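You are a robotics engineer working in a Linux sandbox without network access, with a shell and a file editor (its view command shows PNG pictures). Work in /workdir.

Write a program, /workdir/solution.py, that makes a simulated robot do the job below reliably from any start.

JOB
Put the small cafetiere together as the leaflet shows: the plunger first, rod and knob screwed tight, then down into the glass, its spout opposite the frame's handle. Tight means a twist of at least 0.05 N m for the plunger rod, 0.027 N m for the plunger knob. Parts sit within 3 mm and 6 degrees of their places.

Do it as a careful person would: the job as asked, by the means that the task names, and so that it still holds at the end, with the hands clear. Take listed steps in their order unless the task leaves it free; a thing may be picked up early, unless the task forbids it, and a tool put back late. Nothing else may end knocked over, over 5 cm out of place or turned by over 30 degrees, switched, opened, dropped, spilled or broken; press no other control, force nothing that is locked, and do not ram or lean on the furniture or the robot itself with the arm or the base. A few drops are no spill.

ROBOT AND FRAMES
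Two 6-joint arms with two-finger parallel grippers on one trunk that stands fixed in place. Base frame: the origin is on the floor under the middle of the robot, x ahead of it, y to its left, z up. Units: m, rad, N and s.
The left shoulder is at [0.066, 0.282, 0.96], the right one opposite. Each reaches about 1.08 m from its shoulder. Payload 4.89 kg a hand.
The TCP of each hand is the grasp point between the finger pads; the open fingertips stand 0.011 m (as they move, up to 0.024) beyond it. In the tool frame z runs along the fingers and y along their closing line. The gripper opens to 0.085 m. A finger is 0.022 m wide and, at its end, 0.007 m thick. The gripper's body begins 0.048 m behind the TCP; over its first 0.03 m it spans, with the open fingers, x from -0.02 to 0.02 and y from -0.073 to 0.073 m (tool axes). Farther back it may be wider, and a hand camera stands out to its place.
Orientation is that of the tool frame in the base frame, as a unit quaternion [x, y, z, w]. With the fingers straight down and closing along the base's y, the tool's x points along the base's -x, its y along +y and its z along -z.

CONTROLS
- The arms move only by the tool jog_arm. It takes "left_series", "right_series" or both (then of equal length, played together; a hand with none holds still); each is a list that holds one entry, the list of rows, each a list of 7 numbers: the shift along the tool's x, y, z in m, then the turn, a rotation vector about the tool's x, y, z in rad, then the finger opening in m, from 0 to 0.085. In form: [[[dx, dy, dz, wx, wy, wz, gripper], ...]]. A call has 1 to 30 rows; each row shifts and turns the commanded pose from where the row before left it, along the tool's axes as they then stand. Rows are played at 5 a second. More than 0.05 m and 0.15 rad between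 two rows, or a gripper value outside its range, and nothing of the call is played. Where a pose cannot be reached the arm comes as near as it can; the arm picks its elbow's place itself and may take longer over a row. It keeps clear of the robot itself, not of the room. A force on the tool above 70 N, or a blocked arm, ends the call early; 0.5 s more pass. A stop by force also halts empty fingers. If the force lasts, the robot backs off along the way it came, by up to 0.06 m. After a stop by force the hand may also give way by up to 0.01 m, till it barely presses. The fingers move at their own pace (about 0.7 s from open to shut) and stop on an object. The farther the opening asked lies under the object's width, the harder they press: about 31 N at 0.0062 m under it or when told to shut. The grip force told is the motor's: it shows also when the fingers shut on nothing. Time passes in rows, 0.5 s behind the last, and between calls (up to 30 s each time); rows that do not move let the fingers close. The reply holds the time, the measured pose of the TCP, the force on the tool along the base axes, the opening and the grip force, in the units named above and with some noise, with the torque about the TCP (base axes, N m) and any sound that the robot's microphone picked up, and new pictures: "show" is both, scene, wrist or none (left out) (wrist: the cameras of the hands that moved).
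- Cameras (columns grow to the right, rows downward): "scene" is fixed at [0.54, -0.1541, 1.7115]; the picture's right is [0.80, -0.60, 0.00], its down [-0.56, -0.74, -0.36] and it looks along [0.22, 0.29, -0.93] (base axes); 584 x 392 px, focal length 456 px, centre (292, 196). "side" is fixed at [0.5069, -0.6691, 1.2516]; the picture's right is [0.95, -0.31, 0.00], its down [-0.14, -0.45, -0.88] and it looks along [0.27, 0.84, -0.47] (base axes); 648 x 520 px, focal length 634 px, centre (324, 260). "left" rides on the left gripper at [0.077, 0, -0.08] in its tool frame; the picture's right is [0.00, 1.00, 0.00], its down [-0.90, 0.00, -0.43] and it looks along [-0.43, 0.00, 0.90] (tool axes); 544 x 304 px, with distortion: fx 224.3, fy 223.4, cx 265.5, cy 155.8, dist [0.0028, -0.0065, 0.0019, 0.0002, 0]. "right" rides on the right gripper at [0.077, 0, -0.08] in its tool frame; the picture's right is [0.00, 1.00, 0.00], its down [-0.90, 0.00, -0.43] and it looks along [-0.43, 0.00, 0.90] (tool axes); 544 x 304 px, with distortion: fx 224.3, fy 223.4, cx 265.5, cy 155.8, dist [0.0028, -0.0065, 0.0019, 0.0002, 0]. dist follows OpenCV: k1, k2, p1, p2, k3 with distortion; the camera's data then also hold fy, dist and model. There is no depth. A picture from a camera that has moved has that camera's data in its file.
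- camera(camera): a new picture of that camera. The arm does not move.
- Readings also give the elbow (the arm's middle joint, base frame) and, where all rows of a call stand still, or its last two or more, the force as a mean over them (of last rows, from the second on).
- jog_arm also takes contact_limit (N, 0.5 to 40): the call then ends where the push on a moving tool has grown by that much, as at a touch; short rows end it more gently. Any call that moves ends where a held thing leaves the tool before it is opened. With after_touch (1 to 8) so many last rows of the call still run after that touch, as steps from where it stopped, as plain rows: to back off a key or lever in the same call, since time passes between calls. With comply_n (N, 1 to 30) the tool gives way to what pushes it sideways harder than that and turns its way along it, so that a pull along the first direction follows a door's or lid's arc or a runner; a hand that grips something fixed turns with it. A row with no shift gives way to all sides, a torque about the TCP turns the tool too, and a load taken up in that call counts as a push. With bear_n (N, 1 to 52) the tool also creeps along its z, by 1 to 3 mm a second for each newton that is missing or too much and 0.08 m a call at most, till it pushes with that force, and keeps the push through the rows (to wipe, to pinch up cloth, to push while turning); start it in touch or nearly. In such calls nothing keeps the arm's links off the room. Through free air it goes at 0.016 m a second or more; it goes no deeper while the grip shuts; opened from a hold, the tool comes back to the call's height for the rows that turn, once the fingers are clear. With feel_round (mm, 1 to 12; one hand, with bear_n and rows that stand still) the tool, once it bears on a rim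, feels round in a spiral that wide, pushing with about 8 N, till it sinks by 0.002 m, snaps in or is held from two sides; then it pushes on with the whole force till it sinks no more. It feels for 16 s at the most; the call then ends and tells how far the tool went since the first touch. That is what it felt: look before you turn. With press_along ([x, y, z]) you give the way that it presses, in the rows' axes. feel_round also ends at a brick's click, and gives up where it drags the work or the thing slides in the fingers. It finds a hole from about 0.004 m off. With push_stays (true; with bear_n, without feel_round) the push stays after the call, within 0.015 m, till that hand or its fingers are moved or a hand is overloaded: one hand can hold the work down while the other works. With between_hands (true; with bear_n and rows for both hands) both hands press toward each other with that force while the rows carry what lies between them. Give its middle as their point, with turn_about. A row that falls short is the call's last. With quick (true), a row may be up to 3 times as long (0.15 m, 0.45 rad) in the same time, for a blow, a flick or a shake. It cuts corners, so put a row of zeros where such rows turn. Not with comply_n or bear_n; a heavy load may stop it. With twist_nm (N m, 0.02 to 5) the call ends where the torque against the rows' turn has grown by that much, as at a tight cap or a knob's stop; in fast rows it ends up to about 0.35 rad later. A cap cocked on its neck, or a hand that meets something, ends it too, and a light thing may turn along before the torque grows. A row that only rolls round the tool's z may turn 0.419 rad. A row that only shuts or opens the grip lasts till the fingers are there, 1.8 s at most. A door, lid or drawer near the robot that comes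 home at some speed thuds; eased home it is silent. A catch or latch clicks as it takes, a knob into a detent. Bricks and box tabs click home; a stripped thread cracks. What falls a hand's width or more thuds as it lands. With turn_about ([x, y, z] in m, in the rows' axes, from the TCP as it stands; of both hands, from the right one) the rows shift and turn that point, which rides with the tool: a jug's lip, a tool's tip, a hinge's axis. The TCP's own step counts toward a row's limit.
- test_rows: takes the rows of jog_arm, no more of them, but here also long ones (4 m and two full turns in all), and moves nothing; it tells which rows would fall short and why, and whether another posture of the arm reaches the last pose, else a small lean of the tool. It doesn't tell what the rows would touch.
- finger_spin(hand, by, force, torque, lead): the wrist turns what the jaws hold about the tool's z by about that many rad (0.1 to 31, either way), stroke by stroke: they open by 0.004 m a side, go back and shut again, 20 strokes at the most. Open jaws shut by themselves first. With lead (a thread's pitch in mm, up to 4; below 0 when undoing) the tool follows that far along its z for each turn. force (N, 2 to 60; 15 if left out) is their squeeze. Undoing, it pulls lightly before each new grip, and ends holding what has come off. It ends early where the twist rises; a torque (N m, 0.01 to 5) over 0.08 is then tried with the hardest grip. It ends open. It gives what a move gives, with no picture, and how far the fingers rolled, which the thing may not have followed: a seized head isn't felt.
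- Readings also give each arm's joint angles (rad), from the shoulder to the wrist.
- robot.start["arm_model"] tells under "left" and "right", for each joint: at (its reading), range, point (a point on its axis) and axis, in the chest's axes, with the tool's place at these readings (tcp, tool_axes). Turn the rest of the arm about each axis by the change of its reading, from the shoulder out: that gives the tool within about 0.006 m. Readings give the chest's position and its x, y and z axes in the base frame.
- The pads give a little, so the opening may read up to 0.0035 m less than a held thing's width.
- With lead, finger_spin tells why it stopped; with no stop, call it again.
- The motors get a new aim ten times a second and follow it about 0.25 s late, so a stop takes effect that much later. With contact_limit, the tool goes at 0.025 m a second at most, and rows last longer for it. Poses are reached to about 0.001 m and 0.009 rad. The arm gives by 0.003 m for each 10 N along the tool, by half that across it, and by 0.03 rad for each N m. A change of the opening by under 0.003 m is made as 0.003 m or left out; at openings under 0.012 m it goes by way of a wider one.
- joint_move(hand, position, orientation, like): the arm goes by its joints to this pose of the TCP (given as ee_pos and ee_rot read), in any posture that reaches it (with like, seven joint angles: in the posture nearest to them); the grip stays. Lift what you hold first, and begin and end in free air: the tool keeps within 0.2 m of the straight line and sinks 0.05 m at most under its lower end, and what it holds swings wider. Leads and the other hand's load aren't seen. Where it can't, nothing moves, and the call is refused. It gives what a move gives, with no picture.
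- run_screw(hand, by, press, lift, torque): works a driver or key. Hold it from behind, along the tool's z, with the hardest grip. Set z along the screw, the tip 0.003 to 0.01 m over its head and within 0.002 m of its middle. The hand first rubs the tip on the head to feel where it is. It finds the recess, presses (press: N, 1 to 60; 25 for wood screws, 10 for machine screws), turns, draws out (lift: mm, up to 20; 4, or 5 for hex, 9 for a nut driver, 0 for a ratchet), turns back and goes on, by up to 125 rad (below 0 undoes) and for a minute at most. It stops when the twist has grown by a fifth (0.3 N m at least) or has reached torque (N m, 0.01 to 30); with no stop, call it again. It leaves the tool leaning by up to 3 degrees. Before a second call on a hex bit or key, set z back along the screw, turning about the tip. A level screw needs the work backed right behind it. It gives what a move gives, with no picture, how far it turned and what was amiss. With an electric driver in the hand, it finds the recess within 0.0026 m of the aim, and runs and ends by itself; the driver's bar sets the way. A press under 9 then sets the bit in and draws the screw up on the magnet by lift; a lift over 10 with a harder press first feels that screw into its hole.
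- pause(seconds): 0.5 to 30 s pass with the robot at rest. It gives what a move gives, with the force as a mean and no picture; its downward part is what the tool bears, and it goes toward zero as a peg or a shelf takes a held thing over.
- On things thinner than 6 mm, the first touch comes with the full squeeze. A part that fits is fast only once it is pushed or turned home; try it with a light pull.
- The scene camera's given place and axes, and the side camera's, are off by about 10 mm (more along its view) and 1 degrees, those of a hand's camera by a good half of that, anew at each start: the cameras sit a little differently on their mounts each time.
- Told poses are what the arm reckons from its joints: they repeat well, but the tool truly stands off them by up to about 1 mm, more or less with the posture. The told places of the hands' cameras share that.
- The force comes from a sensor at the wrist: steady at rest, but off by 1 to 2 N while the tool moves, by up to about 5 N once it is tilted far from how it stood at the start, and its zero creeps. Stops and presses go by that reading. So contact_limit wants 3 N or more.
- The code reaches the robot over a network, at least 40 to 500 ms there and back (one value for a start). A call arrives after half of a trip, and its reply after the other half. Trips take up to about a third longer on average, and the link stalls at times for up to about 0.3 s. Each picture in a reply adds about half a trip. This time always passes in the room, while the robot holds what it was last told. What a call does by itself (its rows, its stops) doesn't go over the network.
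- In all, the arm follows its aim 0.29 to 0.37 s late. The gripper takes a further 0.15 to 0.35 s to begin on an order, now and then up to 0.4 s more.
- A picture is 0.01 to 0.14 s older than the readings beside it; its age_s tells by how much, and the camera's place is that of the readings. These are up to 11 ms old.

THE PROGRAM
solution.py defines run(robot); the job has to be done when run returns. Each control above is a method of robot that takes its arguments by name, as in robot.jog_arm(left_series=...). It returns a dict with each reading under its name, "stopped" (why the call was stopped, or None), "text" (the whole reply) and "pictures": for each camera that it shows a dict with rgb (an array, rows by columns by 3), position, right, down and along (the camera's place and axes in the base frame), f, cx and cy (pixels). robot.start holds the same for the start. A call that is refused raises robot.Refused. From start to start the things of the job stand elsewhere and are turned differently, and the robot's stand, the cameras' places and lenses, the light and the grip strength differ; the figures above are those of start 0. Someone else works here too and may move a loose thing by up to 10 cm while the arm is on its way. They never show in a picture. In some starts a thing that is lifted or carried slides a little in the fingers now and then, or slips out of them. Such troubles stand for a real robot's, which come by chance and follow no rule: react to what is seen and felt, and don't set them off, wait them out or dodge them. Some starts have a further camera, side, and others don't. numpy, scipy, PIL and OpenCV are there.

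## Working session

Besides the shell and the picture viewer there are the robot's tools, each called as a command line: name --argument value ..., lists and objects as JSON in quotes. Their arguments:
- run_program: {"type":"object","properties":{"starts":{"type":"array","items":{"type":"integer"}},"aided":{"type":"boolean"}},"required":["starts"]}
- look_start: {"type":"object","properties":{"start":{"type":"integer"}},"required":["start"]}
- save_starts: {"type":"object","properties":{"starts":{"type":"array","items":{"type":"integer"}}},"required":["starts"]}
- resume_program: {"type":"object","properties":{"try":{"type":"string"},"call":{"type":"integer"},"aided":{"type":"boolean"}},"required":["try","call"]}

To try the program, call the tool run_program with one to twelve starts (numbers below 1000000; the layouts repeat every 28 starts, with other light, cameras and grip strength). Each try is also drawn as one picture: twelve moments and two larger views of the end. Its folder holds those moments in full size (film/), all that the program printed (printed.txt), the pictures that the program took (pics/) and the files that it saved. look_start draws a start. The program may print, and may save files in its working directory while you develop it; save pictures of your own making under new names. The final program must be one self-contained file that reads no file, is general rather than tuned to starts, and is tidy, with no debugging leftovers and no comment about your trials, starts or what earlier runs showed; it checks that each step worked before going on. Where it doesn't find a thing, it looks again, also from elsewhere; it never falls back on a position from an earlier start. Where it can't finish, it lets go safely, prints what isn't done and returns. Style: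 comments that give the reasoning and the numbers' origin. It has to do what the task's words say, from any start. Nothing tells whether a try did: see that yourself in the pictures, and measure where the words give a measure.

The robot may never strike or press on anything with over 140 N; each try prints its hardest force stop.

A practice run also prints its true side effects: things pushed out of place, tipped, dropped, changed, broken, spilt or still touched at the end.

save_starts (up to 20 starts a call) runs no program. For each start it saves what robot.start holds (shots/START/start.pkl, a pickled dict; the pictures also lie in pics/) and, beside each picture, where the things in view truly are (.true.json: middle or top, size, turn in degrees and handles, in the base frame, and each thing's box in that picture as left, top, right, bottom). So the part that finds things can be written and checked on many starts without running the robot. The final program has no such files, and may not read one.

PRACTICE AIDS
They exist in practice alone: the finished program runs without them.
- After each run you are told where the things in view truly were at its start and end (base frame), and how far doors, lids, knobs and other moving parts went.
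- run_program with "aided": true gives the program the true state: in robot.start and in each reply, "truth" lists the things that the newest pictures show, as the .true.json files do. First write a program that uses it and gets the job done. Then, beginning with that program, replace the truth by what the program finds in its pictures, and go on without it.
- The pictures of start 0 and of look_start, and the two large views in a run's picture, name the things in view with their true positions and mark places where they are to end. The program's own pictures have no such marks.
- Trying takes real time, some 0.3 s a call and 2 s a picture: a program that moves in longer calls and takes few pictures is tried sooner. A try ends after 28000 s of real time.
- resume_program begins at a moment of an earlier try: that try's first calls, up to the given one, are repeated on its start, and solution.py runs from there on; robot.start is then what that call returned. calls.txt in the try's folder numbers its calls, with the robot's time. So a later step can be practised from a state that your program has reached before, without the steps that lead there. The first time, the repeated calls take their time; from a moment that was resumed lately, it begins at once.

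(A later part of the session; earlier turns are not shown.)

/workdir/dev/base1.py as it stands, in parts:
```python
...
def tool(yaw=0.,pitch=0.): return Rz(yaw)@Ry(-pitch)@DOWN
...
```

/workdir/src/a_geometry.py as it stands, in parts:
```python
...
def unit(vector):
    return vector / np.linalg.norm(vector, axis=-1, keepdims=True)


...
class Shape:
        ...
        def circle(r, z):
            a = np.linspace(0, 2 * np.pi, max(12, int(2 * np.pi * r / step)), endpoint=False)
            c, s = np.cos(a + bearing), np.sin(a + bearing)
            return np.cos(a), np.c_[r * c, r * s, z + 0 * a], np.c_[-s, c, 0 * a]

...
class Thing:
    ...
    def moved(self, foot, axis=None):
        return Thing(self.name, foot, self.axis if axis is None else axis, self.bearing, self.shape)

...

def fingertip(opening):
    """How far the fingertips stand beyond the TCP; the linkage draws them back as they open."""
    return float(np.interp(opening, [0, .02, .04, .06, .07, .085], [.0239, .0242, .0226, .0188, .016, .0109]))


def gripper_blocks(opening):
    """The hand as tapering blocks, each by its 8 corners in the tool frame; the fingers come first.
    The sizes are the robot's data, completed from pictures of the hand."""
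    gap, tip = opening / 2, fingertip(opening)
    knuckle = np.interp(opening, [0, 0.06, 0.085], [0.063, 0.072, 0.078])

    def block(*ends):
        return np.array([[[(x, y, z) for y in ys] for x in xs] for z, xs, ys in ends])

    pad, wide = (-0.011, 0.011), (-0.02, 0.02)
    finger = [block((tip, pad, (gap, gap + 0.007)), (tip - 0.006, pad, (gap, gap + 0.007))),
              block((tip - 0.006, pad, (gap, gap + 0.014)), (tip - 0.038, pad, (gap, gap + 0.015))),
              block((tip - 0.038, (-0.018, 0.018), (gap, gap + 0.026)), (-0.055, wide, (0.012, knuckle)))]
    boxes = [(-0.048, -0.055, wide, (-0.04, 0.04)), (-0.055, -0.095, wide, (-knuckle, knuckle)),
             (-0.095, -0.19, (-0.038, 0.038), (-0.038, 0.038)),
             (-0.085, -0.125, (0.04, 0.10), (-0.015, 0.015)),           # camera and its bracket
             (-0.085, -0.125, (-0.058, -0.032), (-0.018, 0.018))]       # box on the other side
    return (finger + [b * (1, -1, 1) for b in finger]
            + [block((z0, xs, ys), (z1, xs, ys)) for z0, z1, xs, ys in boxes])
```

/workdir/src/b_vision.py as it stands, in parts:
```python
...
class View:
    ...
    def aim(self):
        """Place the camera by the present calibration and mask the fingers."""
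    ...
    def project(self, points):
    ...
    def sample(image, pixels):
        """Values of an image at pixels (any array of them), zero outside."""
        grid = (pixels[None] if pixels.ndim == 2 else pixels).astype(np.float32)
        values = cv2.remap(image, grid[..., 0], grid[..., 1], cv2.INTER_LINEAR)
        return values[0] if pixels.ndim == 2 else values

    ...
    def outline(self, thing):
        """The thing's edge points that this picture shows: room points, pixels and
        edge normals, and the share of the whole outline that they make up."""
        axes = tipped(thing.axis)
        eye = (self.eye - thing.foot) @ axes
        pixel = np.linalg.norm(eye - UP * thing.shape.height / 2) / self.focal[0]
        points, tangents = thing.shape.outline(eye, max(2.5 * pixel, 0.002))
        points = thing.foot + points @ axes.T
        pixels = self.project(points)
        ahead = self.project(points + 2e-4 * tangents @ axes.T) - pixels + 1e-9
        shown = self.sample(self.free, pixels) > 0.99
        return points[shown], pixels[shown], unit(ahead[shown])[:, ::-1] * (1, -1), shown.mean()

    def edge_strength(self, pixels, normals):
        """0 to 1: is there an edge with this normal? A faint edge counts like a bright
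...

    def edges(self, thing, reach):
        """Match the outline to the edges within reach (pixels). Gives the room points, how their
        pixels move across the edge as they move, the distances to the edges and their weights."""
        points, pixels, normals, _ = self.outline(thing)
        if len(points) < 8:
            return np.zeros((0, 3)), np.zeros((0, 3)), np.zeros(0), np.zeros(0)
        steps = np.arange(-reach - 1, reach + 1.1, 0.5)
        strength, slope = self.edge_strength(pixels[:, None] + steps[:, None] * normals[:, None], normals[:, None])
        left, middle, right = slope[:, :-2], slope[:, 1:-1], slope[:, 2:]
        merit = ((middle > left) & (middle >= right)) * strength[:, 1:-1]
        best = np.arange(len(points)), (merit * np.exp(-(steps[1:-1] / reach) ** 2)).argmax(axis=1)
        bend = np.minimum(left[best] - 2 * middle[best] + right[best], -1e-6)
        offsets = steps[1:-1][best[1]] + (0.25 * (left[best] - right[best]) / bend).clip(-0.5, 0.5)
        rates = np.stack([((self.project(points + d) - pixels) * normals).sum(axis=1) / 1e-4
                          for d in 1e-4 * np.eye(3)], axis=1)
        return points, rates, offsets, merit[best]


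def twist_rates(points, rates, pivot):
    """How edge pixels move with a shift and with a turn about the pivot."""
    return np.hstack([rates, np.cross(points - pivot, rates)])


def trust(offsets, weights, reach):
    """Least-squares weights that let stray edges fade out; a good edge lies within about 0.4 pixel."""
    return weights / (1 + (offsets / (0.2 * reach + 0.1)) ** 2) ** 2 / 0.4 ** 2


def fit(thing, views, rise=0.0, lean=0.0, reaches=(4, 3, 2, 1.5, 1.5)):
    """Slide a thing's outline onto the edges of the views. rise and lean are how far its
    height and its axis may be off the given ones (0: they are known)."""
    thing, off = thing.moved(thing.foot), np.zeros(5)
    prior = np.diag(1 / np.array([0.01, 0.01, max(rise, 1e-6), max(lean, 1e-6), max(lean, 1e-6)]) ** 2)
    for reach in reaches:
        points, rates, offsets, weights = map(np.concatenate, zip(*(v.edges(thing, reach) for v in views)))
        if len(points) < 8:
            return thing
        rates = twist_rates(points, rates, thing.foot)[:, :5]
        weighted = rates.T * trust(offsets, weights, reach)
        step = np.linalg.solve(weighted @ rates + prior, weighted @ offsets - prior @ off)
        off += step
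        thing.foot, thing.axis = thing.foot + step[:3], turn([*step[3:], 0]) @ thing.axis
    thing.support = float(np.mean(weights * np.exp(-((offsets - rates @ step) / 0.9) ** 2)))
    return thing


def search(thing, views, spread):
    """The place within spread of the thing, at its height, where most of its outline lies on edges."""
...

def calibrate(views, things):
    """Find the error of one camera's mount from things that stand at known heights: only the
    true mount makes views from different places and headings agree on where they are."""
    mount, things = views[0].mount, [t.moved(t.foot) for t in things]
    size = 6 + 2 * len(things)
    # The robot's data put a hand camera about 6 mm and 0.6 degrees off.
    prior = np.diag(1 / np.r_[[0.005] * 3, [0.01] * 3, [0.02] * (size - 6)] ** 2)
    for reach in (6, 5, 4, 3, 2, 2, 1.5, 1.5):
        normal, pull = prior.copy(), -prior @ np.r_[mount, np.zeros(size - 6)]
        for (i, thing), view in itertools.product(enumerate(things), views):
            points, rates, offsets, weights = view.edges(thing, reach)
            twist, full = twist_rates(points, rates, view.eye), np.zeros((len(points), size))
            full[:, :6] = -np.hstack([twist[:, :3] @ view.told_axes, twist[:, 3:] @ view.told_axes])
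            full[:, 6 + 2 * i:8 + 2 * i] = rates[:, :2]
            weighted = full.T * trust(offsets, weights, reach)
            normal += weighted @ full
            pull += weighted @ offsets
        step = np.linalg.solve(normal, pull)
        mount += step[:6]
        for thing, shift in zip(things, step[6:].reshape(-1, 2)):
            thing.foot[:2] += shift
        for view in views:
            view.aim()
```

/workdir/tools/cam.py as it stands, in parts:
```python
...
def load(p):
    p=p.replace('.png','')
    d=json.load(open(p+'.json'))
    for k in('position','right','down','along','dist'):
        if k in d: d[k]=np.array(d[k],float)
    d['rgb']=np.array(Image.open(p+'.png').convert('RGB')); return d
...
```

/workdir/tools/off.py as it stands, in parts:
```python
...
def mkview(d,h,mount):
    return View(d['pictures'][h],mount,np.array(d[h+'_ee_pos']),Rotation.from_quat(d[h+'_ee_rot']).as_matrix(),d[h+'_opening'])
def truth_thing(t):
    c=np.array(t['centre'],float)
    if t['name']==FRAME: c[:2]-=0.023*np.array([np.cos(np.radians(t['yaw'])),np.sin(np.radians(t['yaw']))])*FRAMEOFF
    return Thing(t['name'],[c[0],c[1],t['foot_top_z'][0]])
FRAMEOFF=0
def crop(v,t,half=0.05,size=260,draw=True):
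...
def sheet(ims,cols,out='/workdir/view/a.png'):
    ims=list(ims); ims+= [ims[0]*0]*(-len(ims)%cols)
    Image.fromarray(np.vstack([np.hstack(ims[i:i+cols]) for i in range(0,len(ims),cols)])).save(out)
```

View /workdir/view/a.png

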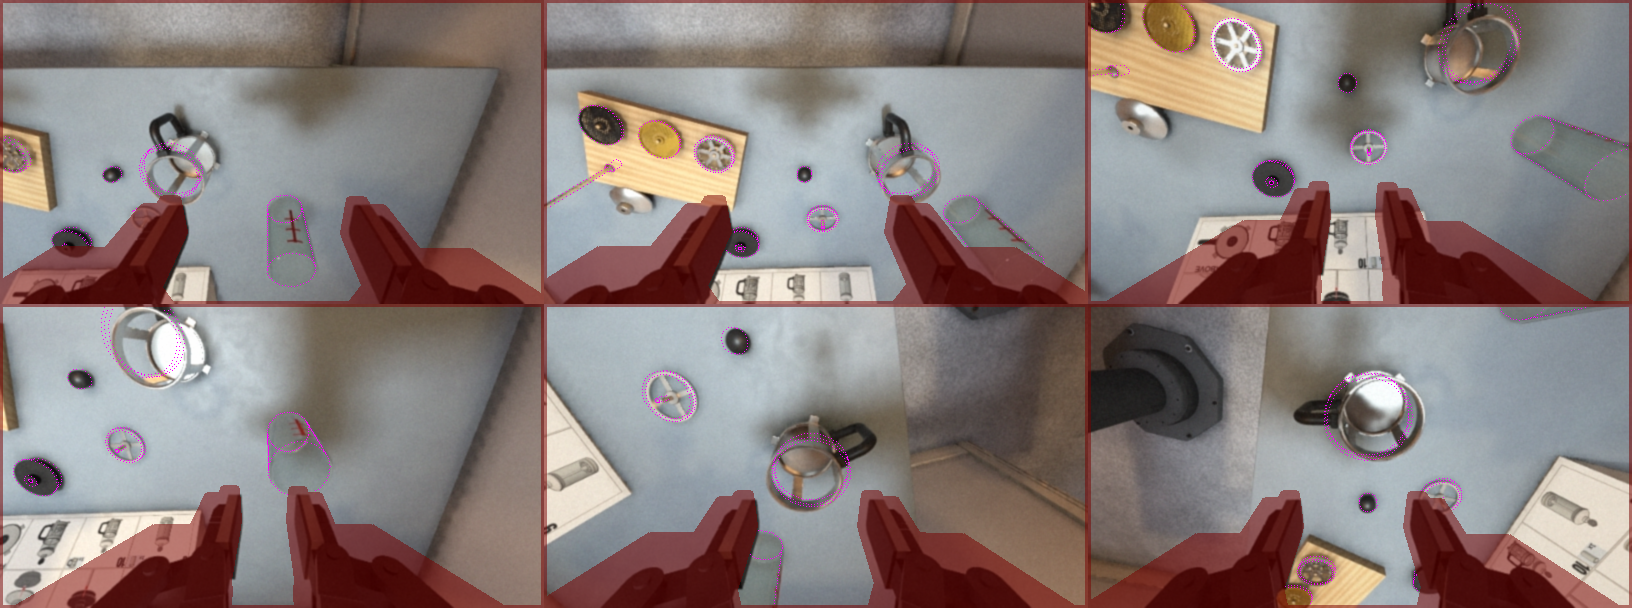

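```bash
cd /workdir; python - <<'E'
s=open('src/b_vision.py').read()
i=s.index('def calibrate')
s=s[:i]+'''def calibrate(views, things):
    """Find the error of one camera's mount from things that stand at known heights: only the
    true mount makes views from different places and headings agree on where they are.
    Returns how far the views still disagree."""
    mount, things = views[0].mount, [t.moved(t.foot) for t in things]
    size = 6 + 2 * len(things)
    # The robot's data put a hand camera about 6 mm and 0.6 degrees off.
    prior = np.diag(1 / np.r_[[0.005] * 3, [0.01] * 3, [0.1] * (size - 6)] ** 2)
    for spread in (0.014, 0.005, 0.002):
        rows, misses, errors = [], [], []
        for (i, thing), view in itertools.product(enumerate(things), views):
            if view.outline(thing)[3] < 0.8:
                continue
            seen = fit(search(thing, [view], spread), [view], reaches=(2, 1.5, 1.5))
            if seen.support < 0.3:
                continue
            # How this sighting would move with the mount, and with the thing's own place.
            points, rates, _, weights = view.edges(seen, 1.5)
            twist = np.linalg.lstsq(rates[:, :2] * weights[:, None],
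                                    twist_rates(points, rates, view.eye) * weights[:, None], rcond=None)[0]
            row = np.zeros((2, size))
            row[:, :6] = -np.hstack([twist[:, :3] @ view.told_axes, twist[:, 3:] @ view.told_axes])
            row[:, 6 + 2 * i:8 + 2 * i] = np.eye(2)
            rows.append(row), misses.append((seen.foot - thing.foot)[:2])
            errors.append(0.2 * np.linalg.norm(view.eye - thing.foot) ** 2 / (view.eye[2] - TABLE) / view.focal[0])
        if len(rows) < 8:
            return np.inf
        rows, misses, errors = map(np.array, (rows, misses, errors))
        rest = np.zeros(len(rows))
        for slack in (1, 10, 5, 3, 2, 2, 2):
            weights = 1 / (errors ** 2 + (rest / slack) ** 2)
            step = np.linalg.solve(np.einsum("nij,n,nik->jk", rows, weights, rows) + prior,
                                   np.einsum("nij,n,ni->j", rows, weights, misses)
                                   - prior @ np.r_[mount, np.zeros(size - 6)])
            rest = np.linalg.norm(rows @ step - misses, axis=1)
        mount += step[:6]
        for thing, shift in zip(things, step[6:].reshape(-1, 2)):
            thing.foot[:2] += shift
        for view in views:
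            view.aim()
    return float(np.median(rest))
'''
open('src/b_vision.py','w').write(s)
E
sed -i 's/^FRAMEOFF=0/FRAMEOFF=1/' tools/off.py
cat > dev/t1.py <<'E'
exec(open('/workdir/tools/off.py').read())
ims=[]
for s in(5,13,20,24):
    D=[pickle.load(open(f,'rb')) for f in sorted(glob.glob(f'runs/009_start{s}/v*.pkl'))]
    T={}
    for d in D: T.update({t['name']:t for t in d['truth']})
    things=[truth_thing(T[n]) for n in SHAPES if T[n]['tilt']<2]
    for h in('left','right'):
        m=np.zeros(6); V=[mkview(d,h,m) for d in D]; t0=time.time()
        use=[t for t in things if t.name not in(GLASS,ROD)]
        e=calibrate(V,use); print(s,h,m*1e3,round(e*1e3,2),round(time.time()-t0,1))
        out=[]
        for t in things:
            f=fit(search(t,V,0.012),V); out.append(f'{t.name[-6:]} {np.round((f.foot-t.foot)[:2]*1e3,1)} {f.support:.2f}')
        print('   ','|'.join(out))
        v=V[0]; g=fingertip(.085); P=np.array([[.011,s_*.0425,g] for s_ in(1,-1)]); q=v.project(v.tcp+P@v.tool.T)
        for p in q:
            M=np.array([[8,0,100-8*p[0]],[0,8,100-8*p[1]]]); im=cv2.warpAffine(255*(v.rgb/255)**.6,M,(200,200),flags=cv2.INTER_CUBIC).clip(0,255).astype(np.uint8); cv2.drawMarker(im,(100,100),(255,0,255),0,200); ims.append(im)
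sheet(ims,8)
E
python dev/t1.py
```

```text
5 left [-2.26 -0.84 -4.05  7.33  2.22  0.36] 0.27 0.5
     plate [ 0.9 -0.1] 0.60|filter [-0.6 -1.5] 0.55|filter [-0.6 -1.3] 0.64| plate [-0.4 -1.6] 0.49|er rod [-1.3  2.7] 0.39|rainer [-0.6 -0.4] 0.43|r knob [ 0.3 -0.4] 0.71| glass [-2.1 -1.9] 0.28| frame [-0.5 -0.4] 0.34
5 right [-2.28  0.79 -1.19  2.89 -5.45  0.96] 0.25 0.5
     plate [2.3 1.3] 0.48|filter [ 1.2 -0.2] 0.71|filter [1.1 0.4] 0.71| plate [1.7 0.8] 0.47|er rod [1.6 1.3] 0.41|rainer [1.1 0.7] 0.40|r knob [2.2 0.7] 0.77| glass [5.4 4.2] 0.29| frame [ 0.5 -1.2] 0.30
13 left [-3.02  8.64  1.21 12.2   6.99  4.68] 0.32 0.6
     plate [-0.6  0.3] 0.67|filter [-0.3 -0.1] 0.56|filter [-0.2  1. ] 0.71| plate [-0.3 -0.6] 0.54|er rod [-3.1  4.8] 0.55|rainer [-0.7 -0.1] 0.45|ed lid [-0.4 -0.3] 0.44|r knob [-0.7 -0.9] 0.75| glass [-2.1 -0.3] 0.36| frame [-1.3  1.2] 0.30
13 right [ 5.37 -2.96 -2.06  0.96 -8.01 -1.19] 0.2 0.4
     plate [ 1.5 -1. ] 0.37|filter [ 1.8 -0.8] 0.58|filter [ 1.4 -0.5] 0.67| plate [ 2.  -0.9] 0.42|er rod [ 0.3 -0.3] 0.40|rainer [-3.2 -6.3] 0.25|ed lid [ 1.7 -0.7] 0.36|r knob [ 2.2 -3.2] 0.57| glass [3.2 1.2] 0.27| frame [ 0.2 -4.1] 0.24
20 left [ 1.18  1.75 -6.86 -2.06 -4.65 -9.51] 0.19 0.4
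     plate [0.5 0.1] 0.58|filter [ 0.4 -1.1] 0.61|filter [-3.3 11.8] 0.40| plate [ 1.2 -0.8] 0.51|er rod [-0.5  3.7] 0.43|rainer [ 0.3 -0.4] 0.43|r knob [1.  0.6] 0.75| glass [-1.1  2.3] 0.12| frame [0.1 0.3] 0.32
20 right [ 0.61 -4.17 -2.43  4.49  2.01 -0.67] 0.23 0.5
     plate [-0.9 -0.3] 0.58|filter [-1.1 -0.7] 0.75|filter [-0.8 -0.6] 0.78| plate [-0.3 -0.7] 0.65|er rod [-0.8 -0.4] 0.45|rainer [-1.  -1.7] 0.49|r knob [-0.4 -0.6] 0.74| glass [-9.8 -3.2] 0.09| frame [-1.7 -1.6] 0.29
24 left [ 5.86  7.55 -7.37 -2.48 -5.95  1.17] 0.29 0.5
     plate [ 0.1 -0.5] 0.48|filter [-0.1 -1.1] 0.55|filter [ 0.6 -2.3] 0.63| plate [ 0.2 -0.4] 0.44|er rod [-2.  -0.3] 0.42|rainer [-0.3 -0.1] 0.45|ed lid [-0.3 -1.9] 0.45|r knob [0.5 0.4] 0.72| glass [ 1.7 -1.1] 0.36| frame [ 0.6 -0.4] 0.35
24 right [-0.99  4.74 -4.33  0.15  6.15  8.33] 0.16 0.6
     plate [-0.7 -2.6] 0.47|filter [ 0.6 -0.8] 0.63|filter [ 1.  -0.8] 0.75| plate [ 1.  -0.8] 0.52|er rod [ 1.1 -1.2] 0.40|rainer [-0.6 -2. ] 0.37|ed lid [ 0.9 -1. ] 0.61|r knob [ 0.6 -0.9] 0.78| glass [ 2.3 -1.4] 0.31| frame [ 0.6 -1.7] 0.42
```

View /workdir/view/a.png

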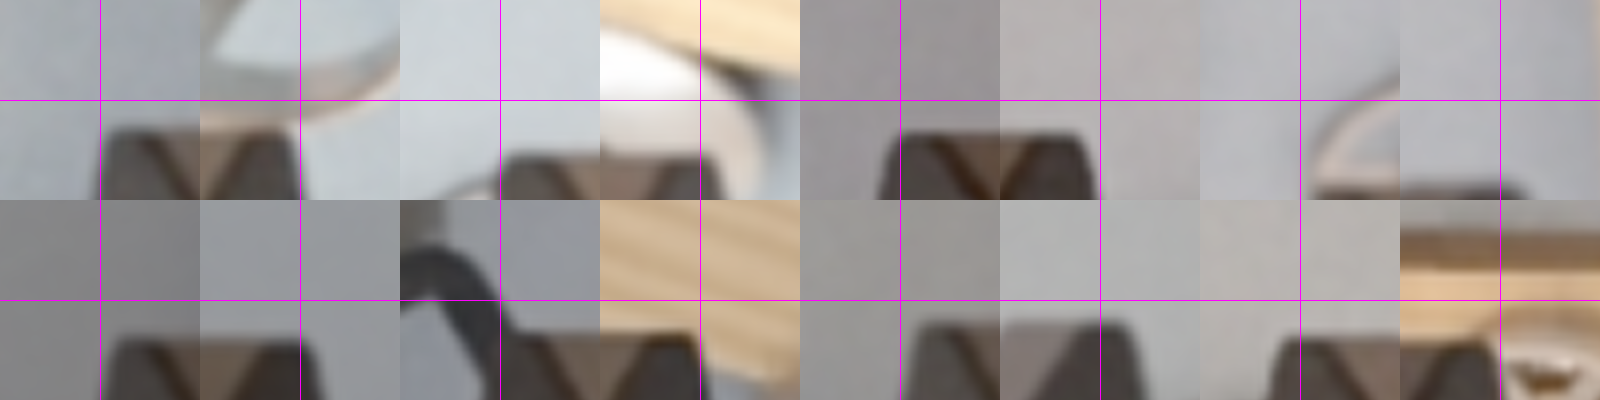

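```bash
cd /workdir; cat > dev/t2.py <<'E'
exec(open('/workdir/tools/off.py').read())
ims=[]
for s,k in((24,0),(24,2)):
    D=[pickle.load(open(f,'rb')) for f in sorted(glob.glob(f'runs/009_start{s}/v*.pkl'))]
    m=np.array([5.86,7.55,-5,-2.48,-5.95,1.17])/1e3; d=D[k]; v=mkview(d,'left',m); w=v.opening; g=fingertip(w); print(w)
    pr=lambda P:v.project(v.tcp+np.array(P)@v.tool.T)
    p=pr([.011,w/2,g]); M=np.array([[6.5,0,150-6.5*p[0]],[0,6.5,40-6.5*p[1]]])
    im=cv2.warpAffine(255*(d['pictures']['left']['rgb']/200)**.5,M,(800,720),flags=cv2.INTER_CUBIC).clip(0,255).astype(np.uint8)
    for A,B in(([.011,w/2,g],[.011,w/2+.007,g]),([.011,w/2,g],[-.011,w/2,g]),([-.011,w/2,g],[-.011,w/2,g-.037]),([.011,w/2+.007,g],[.011,w/2+.007,g-.037]),([.011,w/2,g],[.011,w/2,g-.037])):
        for t in np.linspace(0,1,8):
            q=M[:,:2]@pr(np.array(A)*(1-t)+np.array(B)*t)+M[:,2]; cv2.circle(im,(int(q[0]),int(q[1])),2,(255,0,255),-1)
    ims.append(im)
sheet(ims,2)
print([ (round(d['left_opening'],4),round(d['right_opening'],4)) for d in D])
print([(d['left_opening'],d['right_opening'],d['left_ee_rot'],d['right_ee_rot'],d['left_ee_pos'],d['right_ee_pos']) for d in(pickle.load(open(f'shots/{s}/start.pkl','rb')) for s in (3,6,11,18,24))])
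E
python dev/t2.py
```

```text
0.0851
0.0301
[(0.0851, 0.0851), (0.0851, 0.0851), (0.0301, 0.0301), (0.0301, 0.0301), (0.06, 0.06), (0.06, 0.06)]
[(0.0851, 0.0851, [0.0, 1.0, 0.0, 0.0], [0.0, 1.0, 0.001, 0.001], [0.5651, 0.2131, 1.0678], [0.5404, -0.1506, 1.0593]), (0.0853, 0.0853, [-0.001, 1.0, 0.0, 0.0], [0.0, 1.0, 0.0, 0.0], [0.6711, 0.4427, 1.0497], [0.5921, -0.0565, 1.0288]), (0.0852, 0.0852, [0.0, 1.0, 0.0, 0.0], [0.0, 1.0, -0.001, -0.001], [0.6166, 0.2835, 1.1112], [0.6516, -0.3036, 1.0926]), (0.0853, 0.0853, [0.0, 1.0, 0.0, 0.0], [0.001, 1.0, 0.0, 0.0], [0.6885, 0.2532, 1.0333], [0.6617, -0.2677, 1.0741]), (0.0851, 0.0851, [0.0, 1.0, 0.0, 0.001], [0.0, 1.0, 0.0, 0.0], [0.5727, 0.1876, 1.0214], [0.5803, -0.316, 1.0593])]
```

View /workdir/view/a.png

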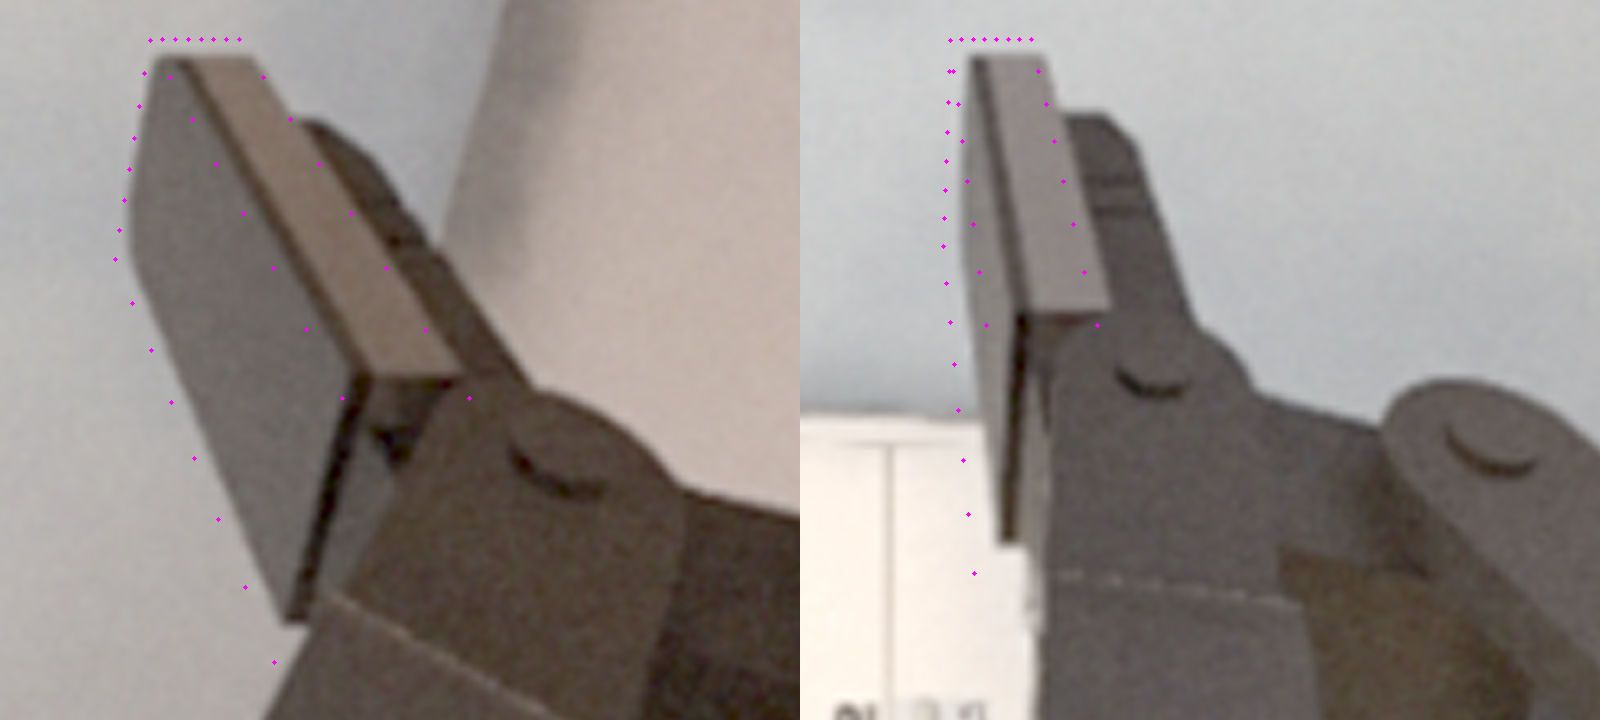

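```bash
cd /workdir; python - <<'E'
s=open('src/a_geometry.py').read()
i=s.index('def fingertip'); j=s.index('def gripper_blocks')
s=s[:i]+'''def fingertip(opening):
    """How far the fingertips stand beyond the TCP: 0.011 when open, up to 0.024 as the
    fingers swing shut on their links, which are 0.0575 long."""
    return float(np.sqrt(0.0575 ** 2 - (opening / 2 - 0.00565) ** 2) - 0.0331)


def pad_edges(opening):
    """Points and tangents (tool frame) of the edges of both finger pads that the hand's camera sees."""
    y0, y1, z0, z1 = opening / 2, opening / 2 + PT, fingertip(opening) - PL, fingertip(opening)
    x = PW
    lines = [((x, y0, z1), (x, y1, z1), 5), ((x, y0, z1), (-x, y0, z1), 8), ((-x, y0, z1), (-x, y0, z0), 14),
             ((x, y1, z1), (x, y1, z0), 8), ((x, y0 + 0.002, z0), (x, y1, z0), 4)]
    points = np.vstack([np.linspace(a, b, n + 4)[2:-2] for a, b, n in lines])
    tangents = np.vstack([np.tile(unit(np.subtract(b, a)), (n, 1)) for a, b, n in lines])
    return tuple(np.vstack([a, a * (1, -1, 1)]) for a in (points, tangents))
PT,PL,PW=0.0075,0.0375,0.011


'''+s[j:]
open('src/a_geometry.py','w').write(s)
s=open('src/b_vision.py').read()
s=s.replace('''        points = thing.foot + points @ axes.T
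        pixels = self.project(points)
        ahead = self.project(points + 2e-4 * tangents @ axes.T) - pixels + 1e-9
        shown = self.sample(self.free, pixels) > 0.99
        return points[shown], pixels[shown], unit(ahead[shown])[:, ::-1] * (1, -1), shown.mean()
''','''        points, pixels, normals = self.trace(thing.foot + points @ axes.T, tangents @ axes.T)
        shown = self.sample(self.free, pixels) > 0.99
        return points[shown], pixels[shown], normals[shown], shown.mean()

    def trace(self, points, tangents):
        pixels = self.project(points)
        return points, pixels, unit(self.project(points + 2e-4 * tangents) - pixels + 1e-9)[:, ::-1] * (1, -1)

    def pads(self):
        points, tangents = pad_edges(self.opening)
        return self.trace(self.tcp + points @ self.tool.T, tangents @ self.tool.T)
''')
s=s.replace('''    def edges(self, thing, reach):
        """Match the outline to the edges within reach (pixels). Gives the room points, how their
        pixels move across the edge as they move, the distances to the edges and their weights."""
        points, pixels, normals, _ = self.outline(thing)
''','''    def edges(self, outline, reach):
        """Match an outline to the edges within reach (pixels). Gives the room points, how their
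        pixels move across the edge as they move, the distances to the edges and their weights."""
        points, pixels, normals = outline[:3]
''')
s=s.replace('v.edges(thing, reach) for v in views','v.edges(v.outline(thing), reach) for v in views')
s=s.replace('view.edges(seen, 1.5)','view.edges(view.outline(seen), 1.5)')
s=s.replace('''def calibrate(''','''def mount_rates(view, points, rates):
    """How edge pixels move with the camera's mount."""
    twist = twist_rates(points, rates, view.eye)
    return -np.hstack([twist[:, :3] @ view.told_axes, twist[:, 3:] @ view.told_axes])


def pad_equations(views, reach):
    """Normal equations for the step of the mount that puts the pads' edges where the views show them."""
    normal, pull = np.zeros((6, 6)), np.zeros(6)
    for view in views:
        points, rates, offsets, weights = view.edges(view.pads(), reach)
        rates = mount_rates(view, points, rates)
        weighted = rates.T * trust(offsets, weights, reach) / len(views)    # the same edges in every view
        normal, pull = normal + weighted @ rates, pull + weighted @ offsets
    return normal, pull


MOUNT_PRIOR = np.diag(1 / np.r_[[0.005] * 3, [0.008] * 3] ** 2)     # the robot's data: about 6 mm, 0.6 degrees


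def calibrate_on_pads(views):
    """Correct one camera's mount by the finger pads, whose place in the hand is known."""
    mount, line = views[0].mount, np.arange(-0.015, 0.0151, 0.0008)
    shifts = np.array(list(itertools.product(line, line, line[::3])))
    score = 0
    for view in views[:3]:
        points, _, normals = (a[::2] for a in view.pads())
        pixels = view.project(points - (shifts @ view.told_axes.T)[:, None])
        score = score + view.edge_strength(pixels, normals[None])[0].mean(axis=1)
    mount[:3] += shifts[np.argmax(score)]
    for reach in (4, 3, 3, 2, 2, 1.5, 1.5):
        for view in views:
            view.aim()
        normal, pull = pad_equations(views, reach)
        mount += np.linalg.solve(normal + MOUNT_PRIOR, pull - MOUNT_PRIOR @ mount)
    for view in views:
        view.aim()


def calibrate(''')
open('src/b_vision.py','w').write(s)
E
cat > dev/t2.py <<'E'
exec(open('/workdir/tools/off.py').read())
M=[];R=[]
for s in range(28):
    d=pickle.load(open(f'shots/{s}/start.pkl','rb'))
    for h in('left','right'):
        m=np.zeros(6); v=mkview(d,h,m); calibrate_on_pads([v]); M.append(m*1e3)
        p,r,o,w=v.edges(v.pads(),1.5); R.append(np.where(w>.3,o,np.nan))
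M=np.array(M); print('mean',M.mean(0),'sd',M.std(0),'max',abs(M).max(0))
R=np.array(R); print('res',np.nanmedian(R,0)[:39]); print('sd',np.nanstd(R,0)[:39]); print('found',np.isfinite(R).mean(1))
for s in(5,13,20,24):
    D=[pickle.load(open(f,'rb')) for f in sorted(glob.glob(f'runs/009_start{s}/v*.pkl'))]
    for h in('left','right'):
        o=[]
        for k in(0,2,4):
            m=np.zeros(6); V=[mkview(d,h,m) for d in D[k:k+2]]; calibrate_on_pads(V); o.append(np.round(m*1e3,1))
        print(s,h[0],*o)
E
python dev/t2.py
```

```text
mean [ 0.16 -0.38 -0.92  0.95 -0.37 -0.34] sd [3.02 3.57 6.18 3.05 3.09 4.86] max [ 8.15 11.4  14.72  7.8   9.95 10.37]
res [-0.26 -0.24 -0.   -0.02  0.03  0.06 -0.02 -0.01 -0.04 -0.04 -0.05 -0.01  0.08  0.93  0.89  1.05  1.12  1.12  1.06  1.12  1.13  1.22  1.36  1.27  1.33  1.37  1.26 -0.56 -0.37 -0.15 -0.14 -0.17 -0.08
 -0.07 -0.07  0.08  0.06  0.05 -0.02]
sd [0.96 0.99 1.02 1.11 1.2  0.87 0.83 0.74 0.71 0.81 0.73 0.72 0.68 0.57 0.59 0.59 0.63 0.63 0.69 0.73 0.69 0.76 0.76 0.79 0.81 0.84 0.86 0.67 0.76 0.95 0.82 0.84 0.84 0.85 0.85 0.72 0.52 0.57 0.71]
found [0.71 0.79 0.9  0.91 0.88 0.71 0.87 0.9  0.69 0.67 0.86 0.94 0.92 0.72 0.67 0.85 0.74 0.77 0.87 0.85 0.82 0.92 0.9  0.87 0.68 0.92 0.94 0.94 0.77 0.87 0.86 0.87 0.71 0.9  0.74 0.82 0.87 0.83 0.86
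 0.88 0.85 0.87 0.95 0.85 0.83 0.76 0.72 0.87 0.88 0.86 0.88 0.83 0.85 0.87 0.73 0.87]
5 l [-2.1 -1.2 -2.9  2.2 -1.3  1.1] [-1.4 -3.5 -2.4 -0.  -0.1  2.3] [-1.2 -1.3 -3.7  2.5 -2.1  5.8]
5 r [-3.3 -2.1 -0.6  4.9 -3.4  1. ] [-4.3 -1.7 -4.  -0.1  6.3 -1.3] [-3.9 -1.3  0.7  2.5  1.3  1.1]
13 l [-1.6  7.6  2.1  3.9  1.9 -0.7] [-1.5  5.5  2.7  2.2  1.4  1.1] [-2.5  6.2  1.7  1.   3.5 -2.7]
13 r [ 3.  -5.8 -2.9  9.3  0.4 -3.7] [ 2.9 -7.3 -1.3  1.5  4.4  2.2] [ 4.1 -6.6 -5.1  7.2  0.4 -2.9]
20 l [ 1.   0.6 -5.8  0.6 -4.3  8.5] [ 0.2  0.9 -8.4  1.7  1.6  6.3] [ 0.1 -0.2 -4.6 -2.6 -1.3 -7.5]
20 r [ 1.1 -4.  -2.   2.4  1.7  2.5] [ 0.2 -6.1 -1.7  2.1  7.9 -0.3] [ 0.9 -6.7 -2.7  4.2  1.4  0.1]
24 l [ 3.3  6.8 -8.   2.2 -0.2 -1.8] [  3.4   7.5 -12.    2.8   0.7   2. ] [  4.1   7.1 -10.4  -4.2  -0.9   0.3]
24 r [-0.1  2.8 -3.5 -2.2  2.  -3.6] [ 0.5  2.4 -4.7  0.8 -0.5  4.4] [-0.4  3.8 -2.3 -1.7  2.6  8.1]
```

```bash
cd /workdir; cat > dev/t2.py <<'E'
exec(open('/workdir/tools/off.py').read())
ims=[]
D=[pickle.load(open(f,'rb')) for f in sorted(glob.glob(f'runs/009_start20/v*.pkl'))]
for k in(0,4,2):
  m=np.zeros(6); V=[mkview(d,'left',m) for d in D[k:k+2]]; calibrate_on_pads(V); v=V[0]; P,px,N=v.pads(); _,_,o,w=v.edges((P,px,N),2)
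  for sl in(slice(39,78),slice(0,39)):
    c=(px[sl].min(0)+px[sl].max(0))/2; S=7; M=np.array([[S,0,150-S*c[0]],[0,S,340-S*c[1]]])
    im=cv2.warpAffine(255*(D[k]['pictures']['left']['rgb']/200)**.5,M+[[0,0,0],[0,0,0]],(300,680),flags=cv2.INTER_CUBIC).clip(0,255).astype(np.uint8)
    for p,n,oo in zip(px[sl],N[sl],o[sl]):
        q=M[:,:2]@p+M[:,2]; cv2.circle(im,(int(q[0]+.5),int(q[1]+.5)),2,(255,0,255),-1); q=q+S*n*oo; cv2.circle(im,(int(q[0]+.5),int(q[1]+.5)),1,(0,255,0),-1)
    ims.append(im)
sheet(ims,6)
E
python dev/t2.py
```

```text
(no output)
```

View /workdir/view/a.png

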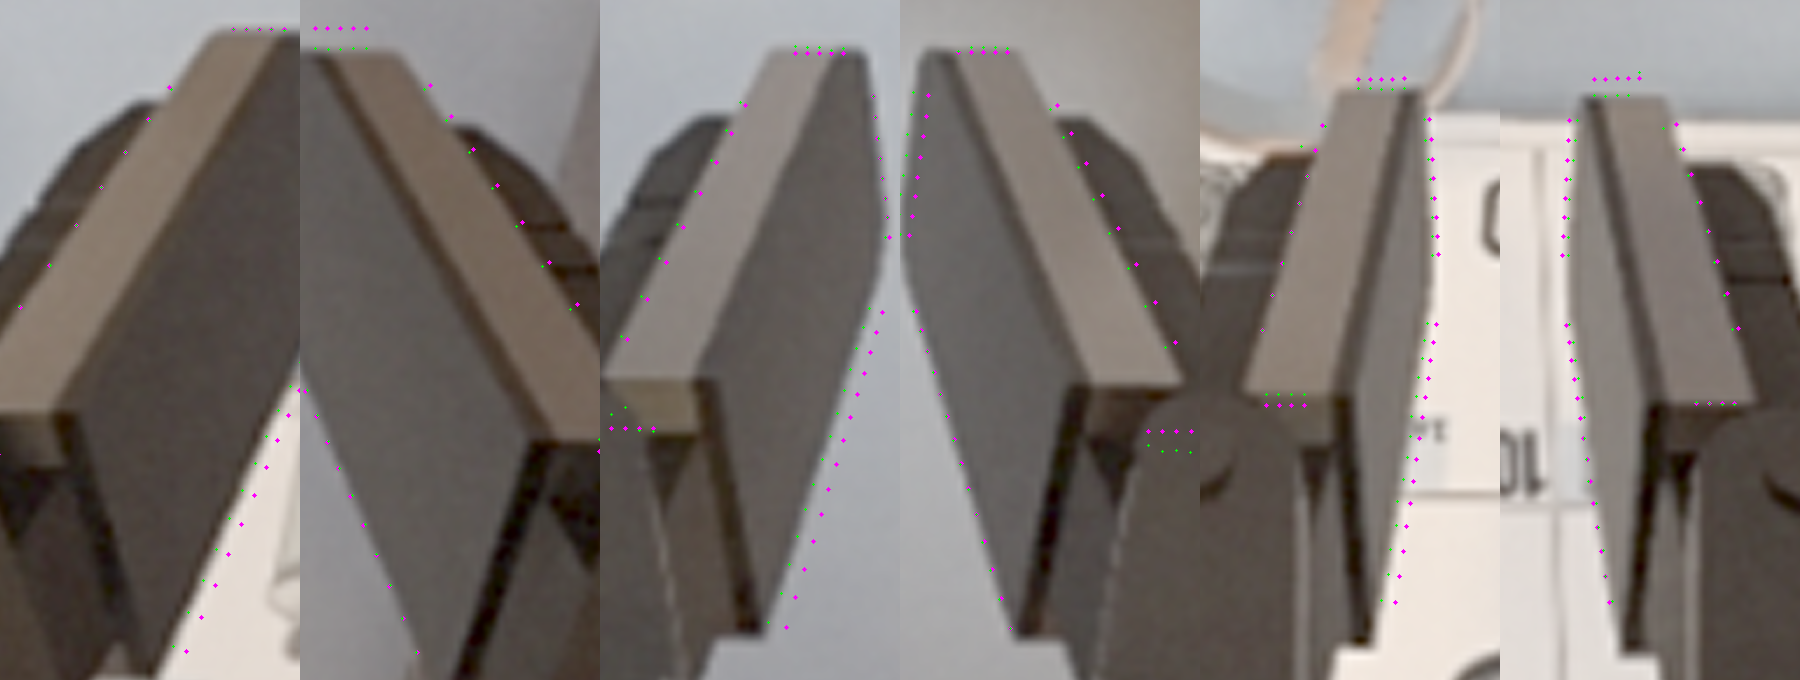

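```bash
cd /workdir; cat > dev/t2.py <<'E'
exec(open('/workdir/tools/off.py').read())
from scipy.optimize import least_squares
G=np.array([0.0003,0.0072,0.0105,0.036,0.0,0.0105])  # gap, outer, xnear, length, tip, xfar
def pad_edges(opening,G_=None):
    g=G if G_ is None else G_
    y0,y1,z1=opening/2+g[0],opening/2+g[1],fingertip(opening)+g[4]; z0=z1-g[3]; x=g[2]; xf=-g[5]
    lines=[((x,y0,z1),(x,y1,z1),5),((x,y0,z1),(xf,y0,z1),8),((xf,y0,z1),(xf,y0,z0),14),((x,y1,z1),(x,y1,z0),8),((x,y0+.002,z0),(x,y1,z0),4)]
    points=np.vstack([np.linspace(a,b,n+4)[2:-2] for a,b,n in lines]); tangents=np.vstack([np.tile(unit(np.subtract(b,a)),(n,1)) for a,b,n in lines])
    return tuple(np.vstack([a,a*(1,-1,1)]) for a in(points,tangents))
cams=[]
for s in(5,13,20,24):
    D=[pickle.load(open(f,'rb')) for f in sorted(glob.glob(f'runs/009_start{s}/v*.pkl'))]
    for h in('left','right'):
        m=np.zeros(6); cams.append([mkview(d,h,m) for d in D])
for s in range(28):
    d=pickle.load(open(f'shots/{s}/start.pkl','rb'))
    for h in('left','right'): cams.append([mkview(d,h,np.zeros(6))])
for V in cams: calibrate_on_pads(V)
def meas(v,reach):
    P,px,N=v.pads(); st=np.arange(-reach,reach+.01,.25); _,sl=v.edge_strength(px[:,None]+st[:,None]*N[:,None],N[:,None])
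    k=sl[:,1:-1].argmax(1)+1; i=np.arange(len(P)); a,b,c=sl[i,k-1],sl[i,k],sl[i,k+1]; ok=(b>a)&(b>=c)&(b>3*v.noise)
    o=st[k]+.125*(a-c)/np.minimum(a-2*b+c,-1e-6); return P,px,N,np.where(ok,o,0),ok
for it,reach in enumerate((5,5,4,3,3,2.5,2,2,2,2)):
    n=6+6*len(cams); A=np.zeros((n,n)); b=np.zeros(n); R=[]
    for ci,V in enumerate(cams):
        sl=np.r_[0:6,6+6*ci:12+6*ci]
        for v in V:
            P,px,N,o,ok=meas(v,reach); rates=np.stack([((v.project(P+d)-px)*N).sum(1)/1e-4 for d in 1e-4*np.eye(3)],1)
            Jg=np.stack([(((pad_edges(v.opening,G+d)[0]-pad_edges(v.opening)[0])@v.tool.T)*rates).sum(1)/1e-4 for d in 1e-4*np.eye(6)],1)
            J=np.hstack([Jg,mount_rates(v,P,rates)]); w=ok/(1+(o/(reach*.4 if it<6 else .4))**2)/.3**2
            A[np.ix_(sl,sl)]+=(J.T*w)@J; b[sl]+=(J.T*w)@o; R.append(np.where(ok,o,np.nan))
        s2=sl[6:]; A[np.ix_(s2,s2)]+=MOUNT_PRIOR; b[s2]-=MOUNT_PRIOR@V[0].mount
    x=np.linalg.solve(A+1e-3*np.eye(n),b); G=G+x[:6]
    for ci,V in enumerate(cams):
        V[0].mount+=x[6+6*ci:12+6*ci]
        for v in V: v.aim()
    R=np.array(R); print(G*1e3,np.nanmedian(abs(R)).round(2))
print('res',np.nanmedian(R,0)); print('mad',np.nanmedian(abs(R),0)[:39])
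M=np.array([V[0].mount for V in cams])*1e3; print('mean',M.mean(0),'sd',M.std(0)); print(M[:8]); print(M[[8+2*s+k for s in(5,13,20,24) for k in(0,1)]])
E
python dev/t2.py
```

```text
[-0.1   7.72 11.04 35.58 -0.31  8.85] 0.45
[-0.14  7.93 10.82 35.37 -0.59  8.84] 0.31
[-0.12  8.01 10.62 35.34 -0.38  8.96] 0.27
[-0.09  8.07 10.29 35.37  0.11  9.26] 0.25
[-0.08  8.09 10.22 35.37  0.14  9.33] 0.24
[-0.06  8.14  9.95 35.37  0.4   9.57] 0.23
[-0.02  8.26  9.12 35.34  0.86 10.35] 0.22
[ 0.02  8.34  8.96 35.34  0.89 10.5 ] 0.2
[ 0.04  8.39  8.88 35.33  0.89 10.56] 0.2
[ 0.05  8.43  8.83 35.33  0.91 10.61] 0.19
res [-0.03 -0.12 -0.03  0.07  0.02 -0.04 -0.04 -0.07 -0.05 -0.05 -0.02 -0.03  0.16  0.11 -0.    0.01  0.    0.03 -0.   -0.08  0.02 -0.01 -0.02  0.03 -0.04 -0.04 -0.02 -0.3   0.13  0.06  0.09  0.07  0.05
  0.11  0.08  0.   -0.03 -0.03 -0.03  0.05  0.14  0.05  0.   -0.01  0.03  0.01  0.02  0.    0.04  0.01  0.03 -0.17 -0.07 -0.06 -0.05 -0.01 -0.04 -0.01 -0.02 -0.03 -0.03 -0.01 -0.01  0.03  0.02  0.03
  0.27 -0.04 -0.03 -0.    0.07  0.04  0.02  0.04 -0.06 -0.03 -0.03 -0.02]
mad [0.14 0.19 0.15 0.15 0.13 0.23 0.21 0.22 0.21 0.21 0.23 0.2  0.21 0.22 0.19 0.17 0.17 0.17 0.18 0.18 0.19 0.18 0.17 0.18 0.19 0.2  0.21 0.39 0.42 0.29 0.27 0.27 0.21 0.25 0.26 0.15 0.17 0.12 0.15]
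mean [ 0.14 -0.18 -0.34  1.04  0.35  0.35] sd [3.23 4.04 6.07 6.78 5.02 5.62]
[[-1.24 -0.4  -1.76 13.64 -3.64  3.76]
 [-3.71 -0.92 -0.94  4.08 -0.87 -0.38]
 [-2.05  8.65  2.73 17.67  5.8   4.9 ]
 [ 3.9  -7.58 -0.88 -7.8  -4.74 -1.07]
 [-0.33  1.14 -5.56 -0.    0.77 -9.66]
 [ 0.23 -4.29 -1.61  6.99  7.12 -2.54]
 [ 3.33  8.03 -7.87  1.93  1.24  1.05]
 [-0.27  3.82 -4.06  1.03  7.02  9.22]]
[[-1.34 -0.77 -1.77  9.91 -2.58  2.78]
 [-3.54 -0.7  -0.87  7.43 -2.96  1.02]
 [-2.94  8.24  3.07 14.31 10.43  3.01]
 [ 3.38 -7.3  -0.74 -4.37  0.13 -3.95]
 [ 0.22  1.53 -5.59  5.29 -1.35 -8.51]
 [ 0.57 -4.88 -1.33  0.84  4.6  -2.03]
 [ 3.93  8.19 -7.7   4.89 -2.4   4.48]
 [-0.54  3.82 -4.04  2.75  6.12 10.52]]
```

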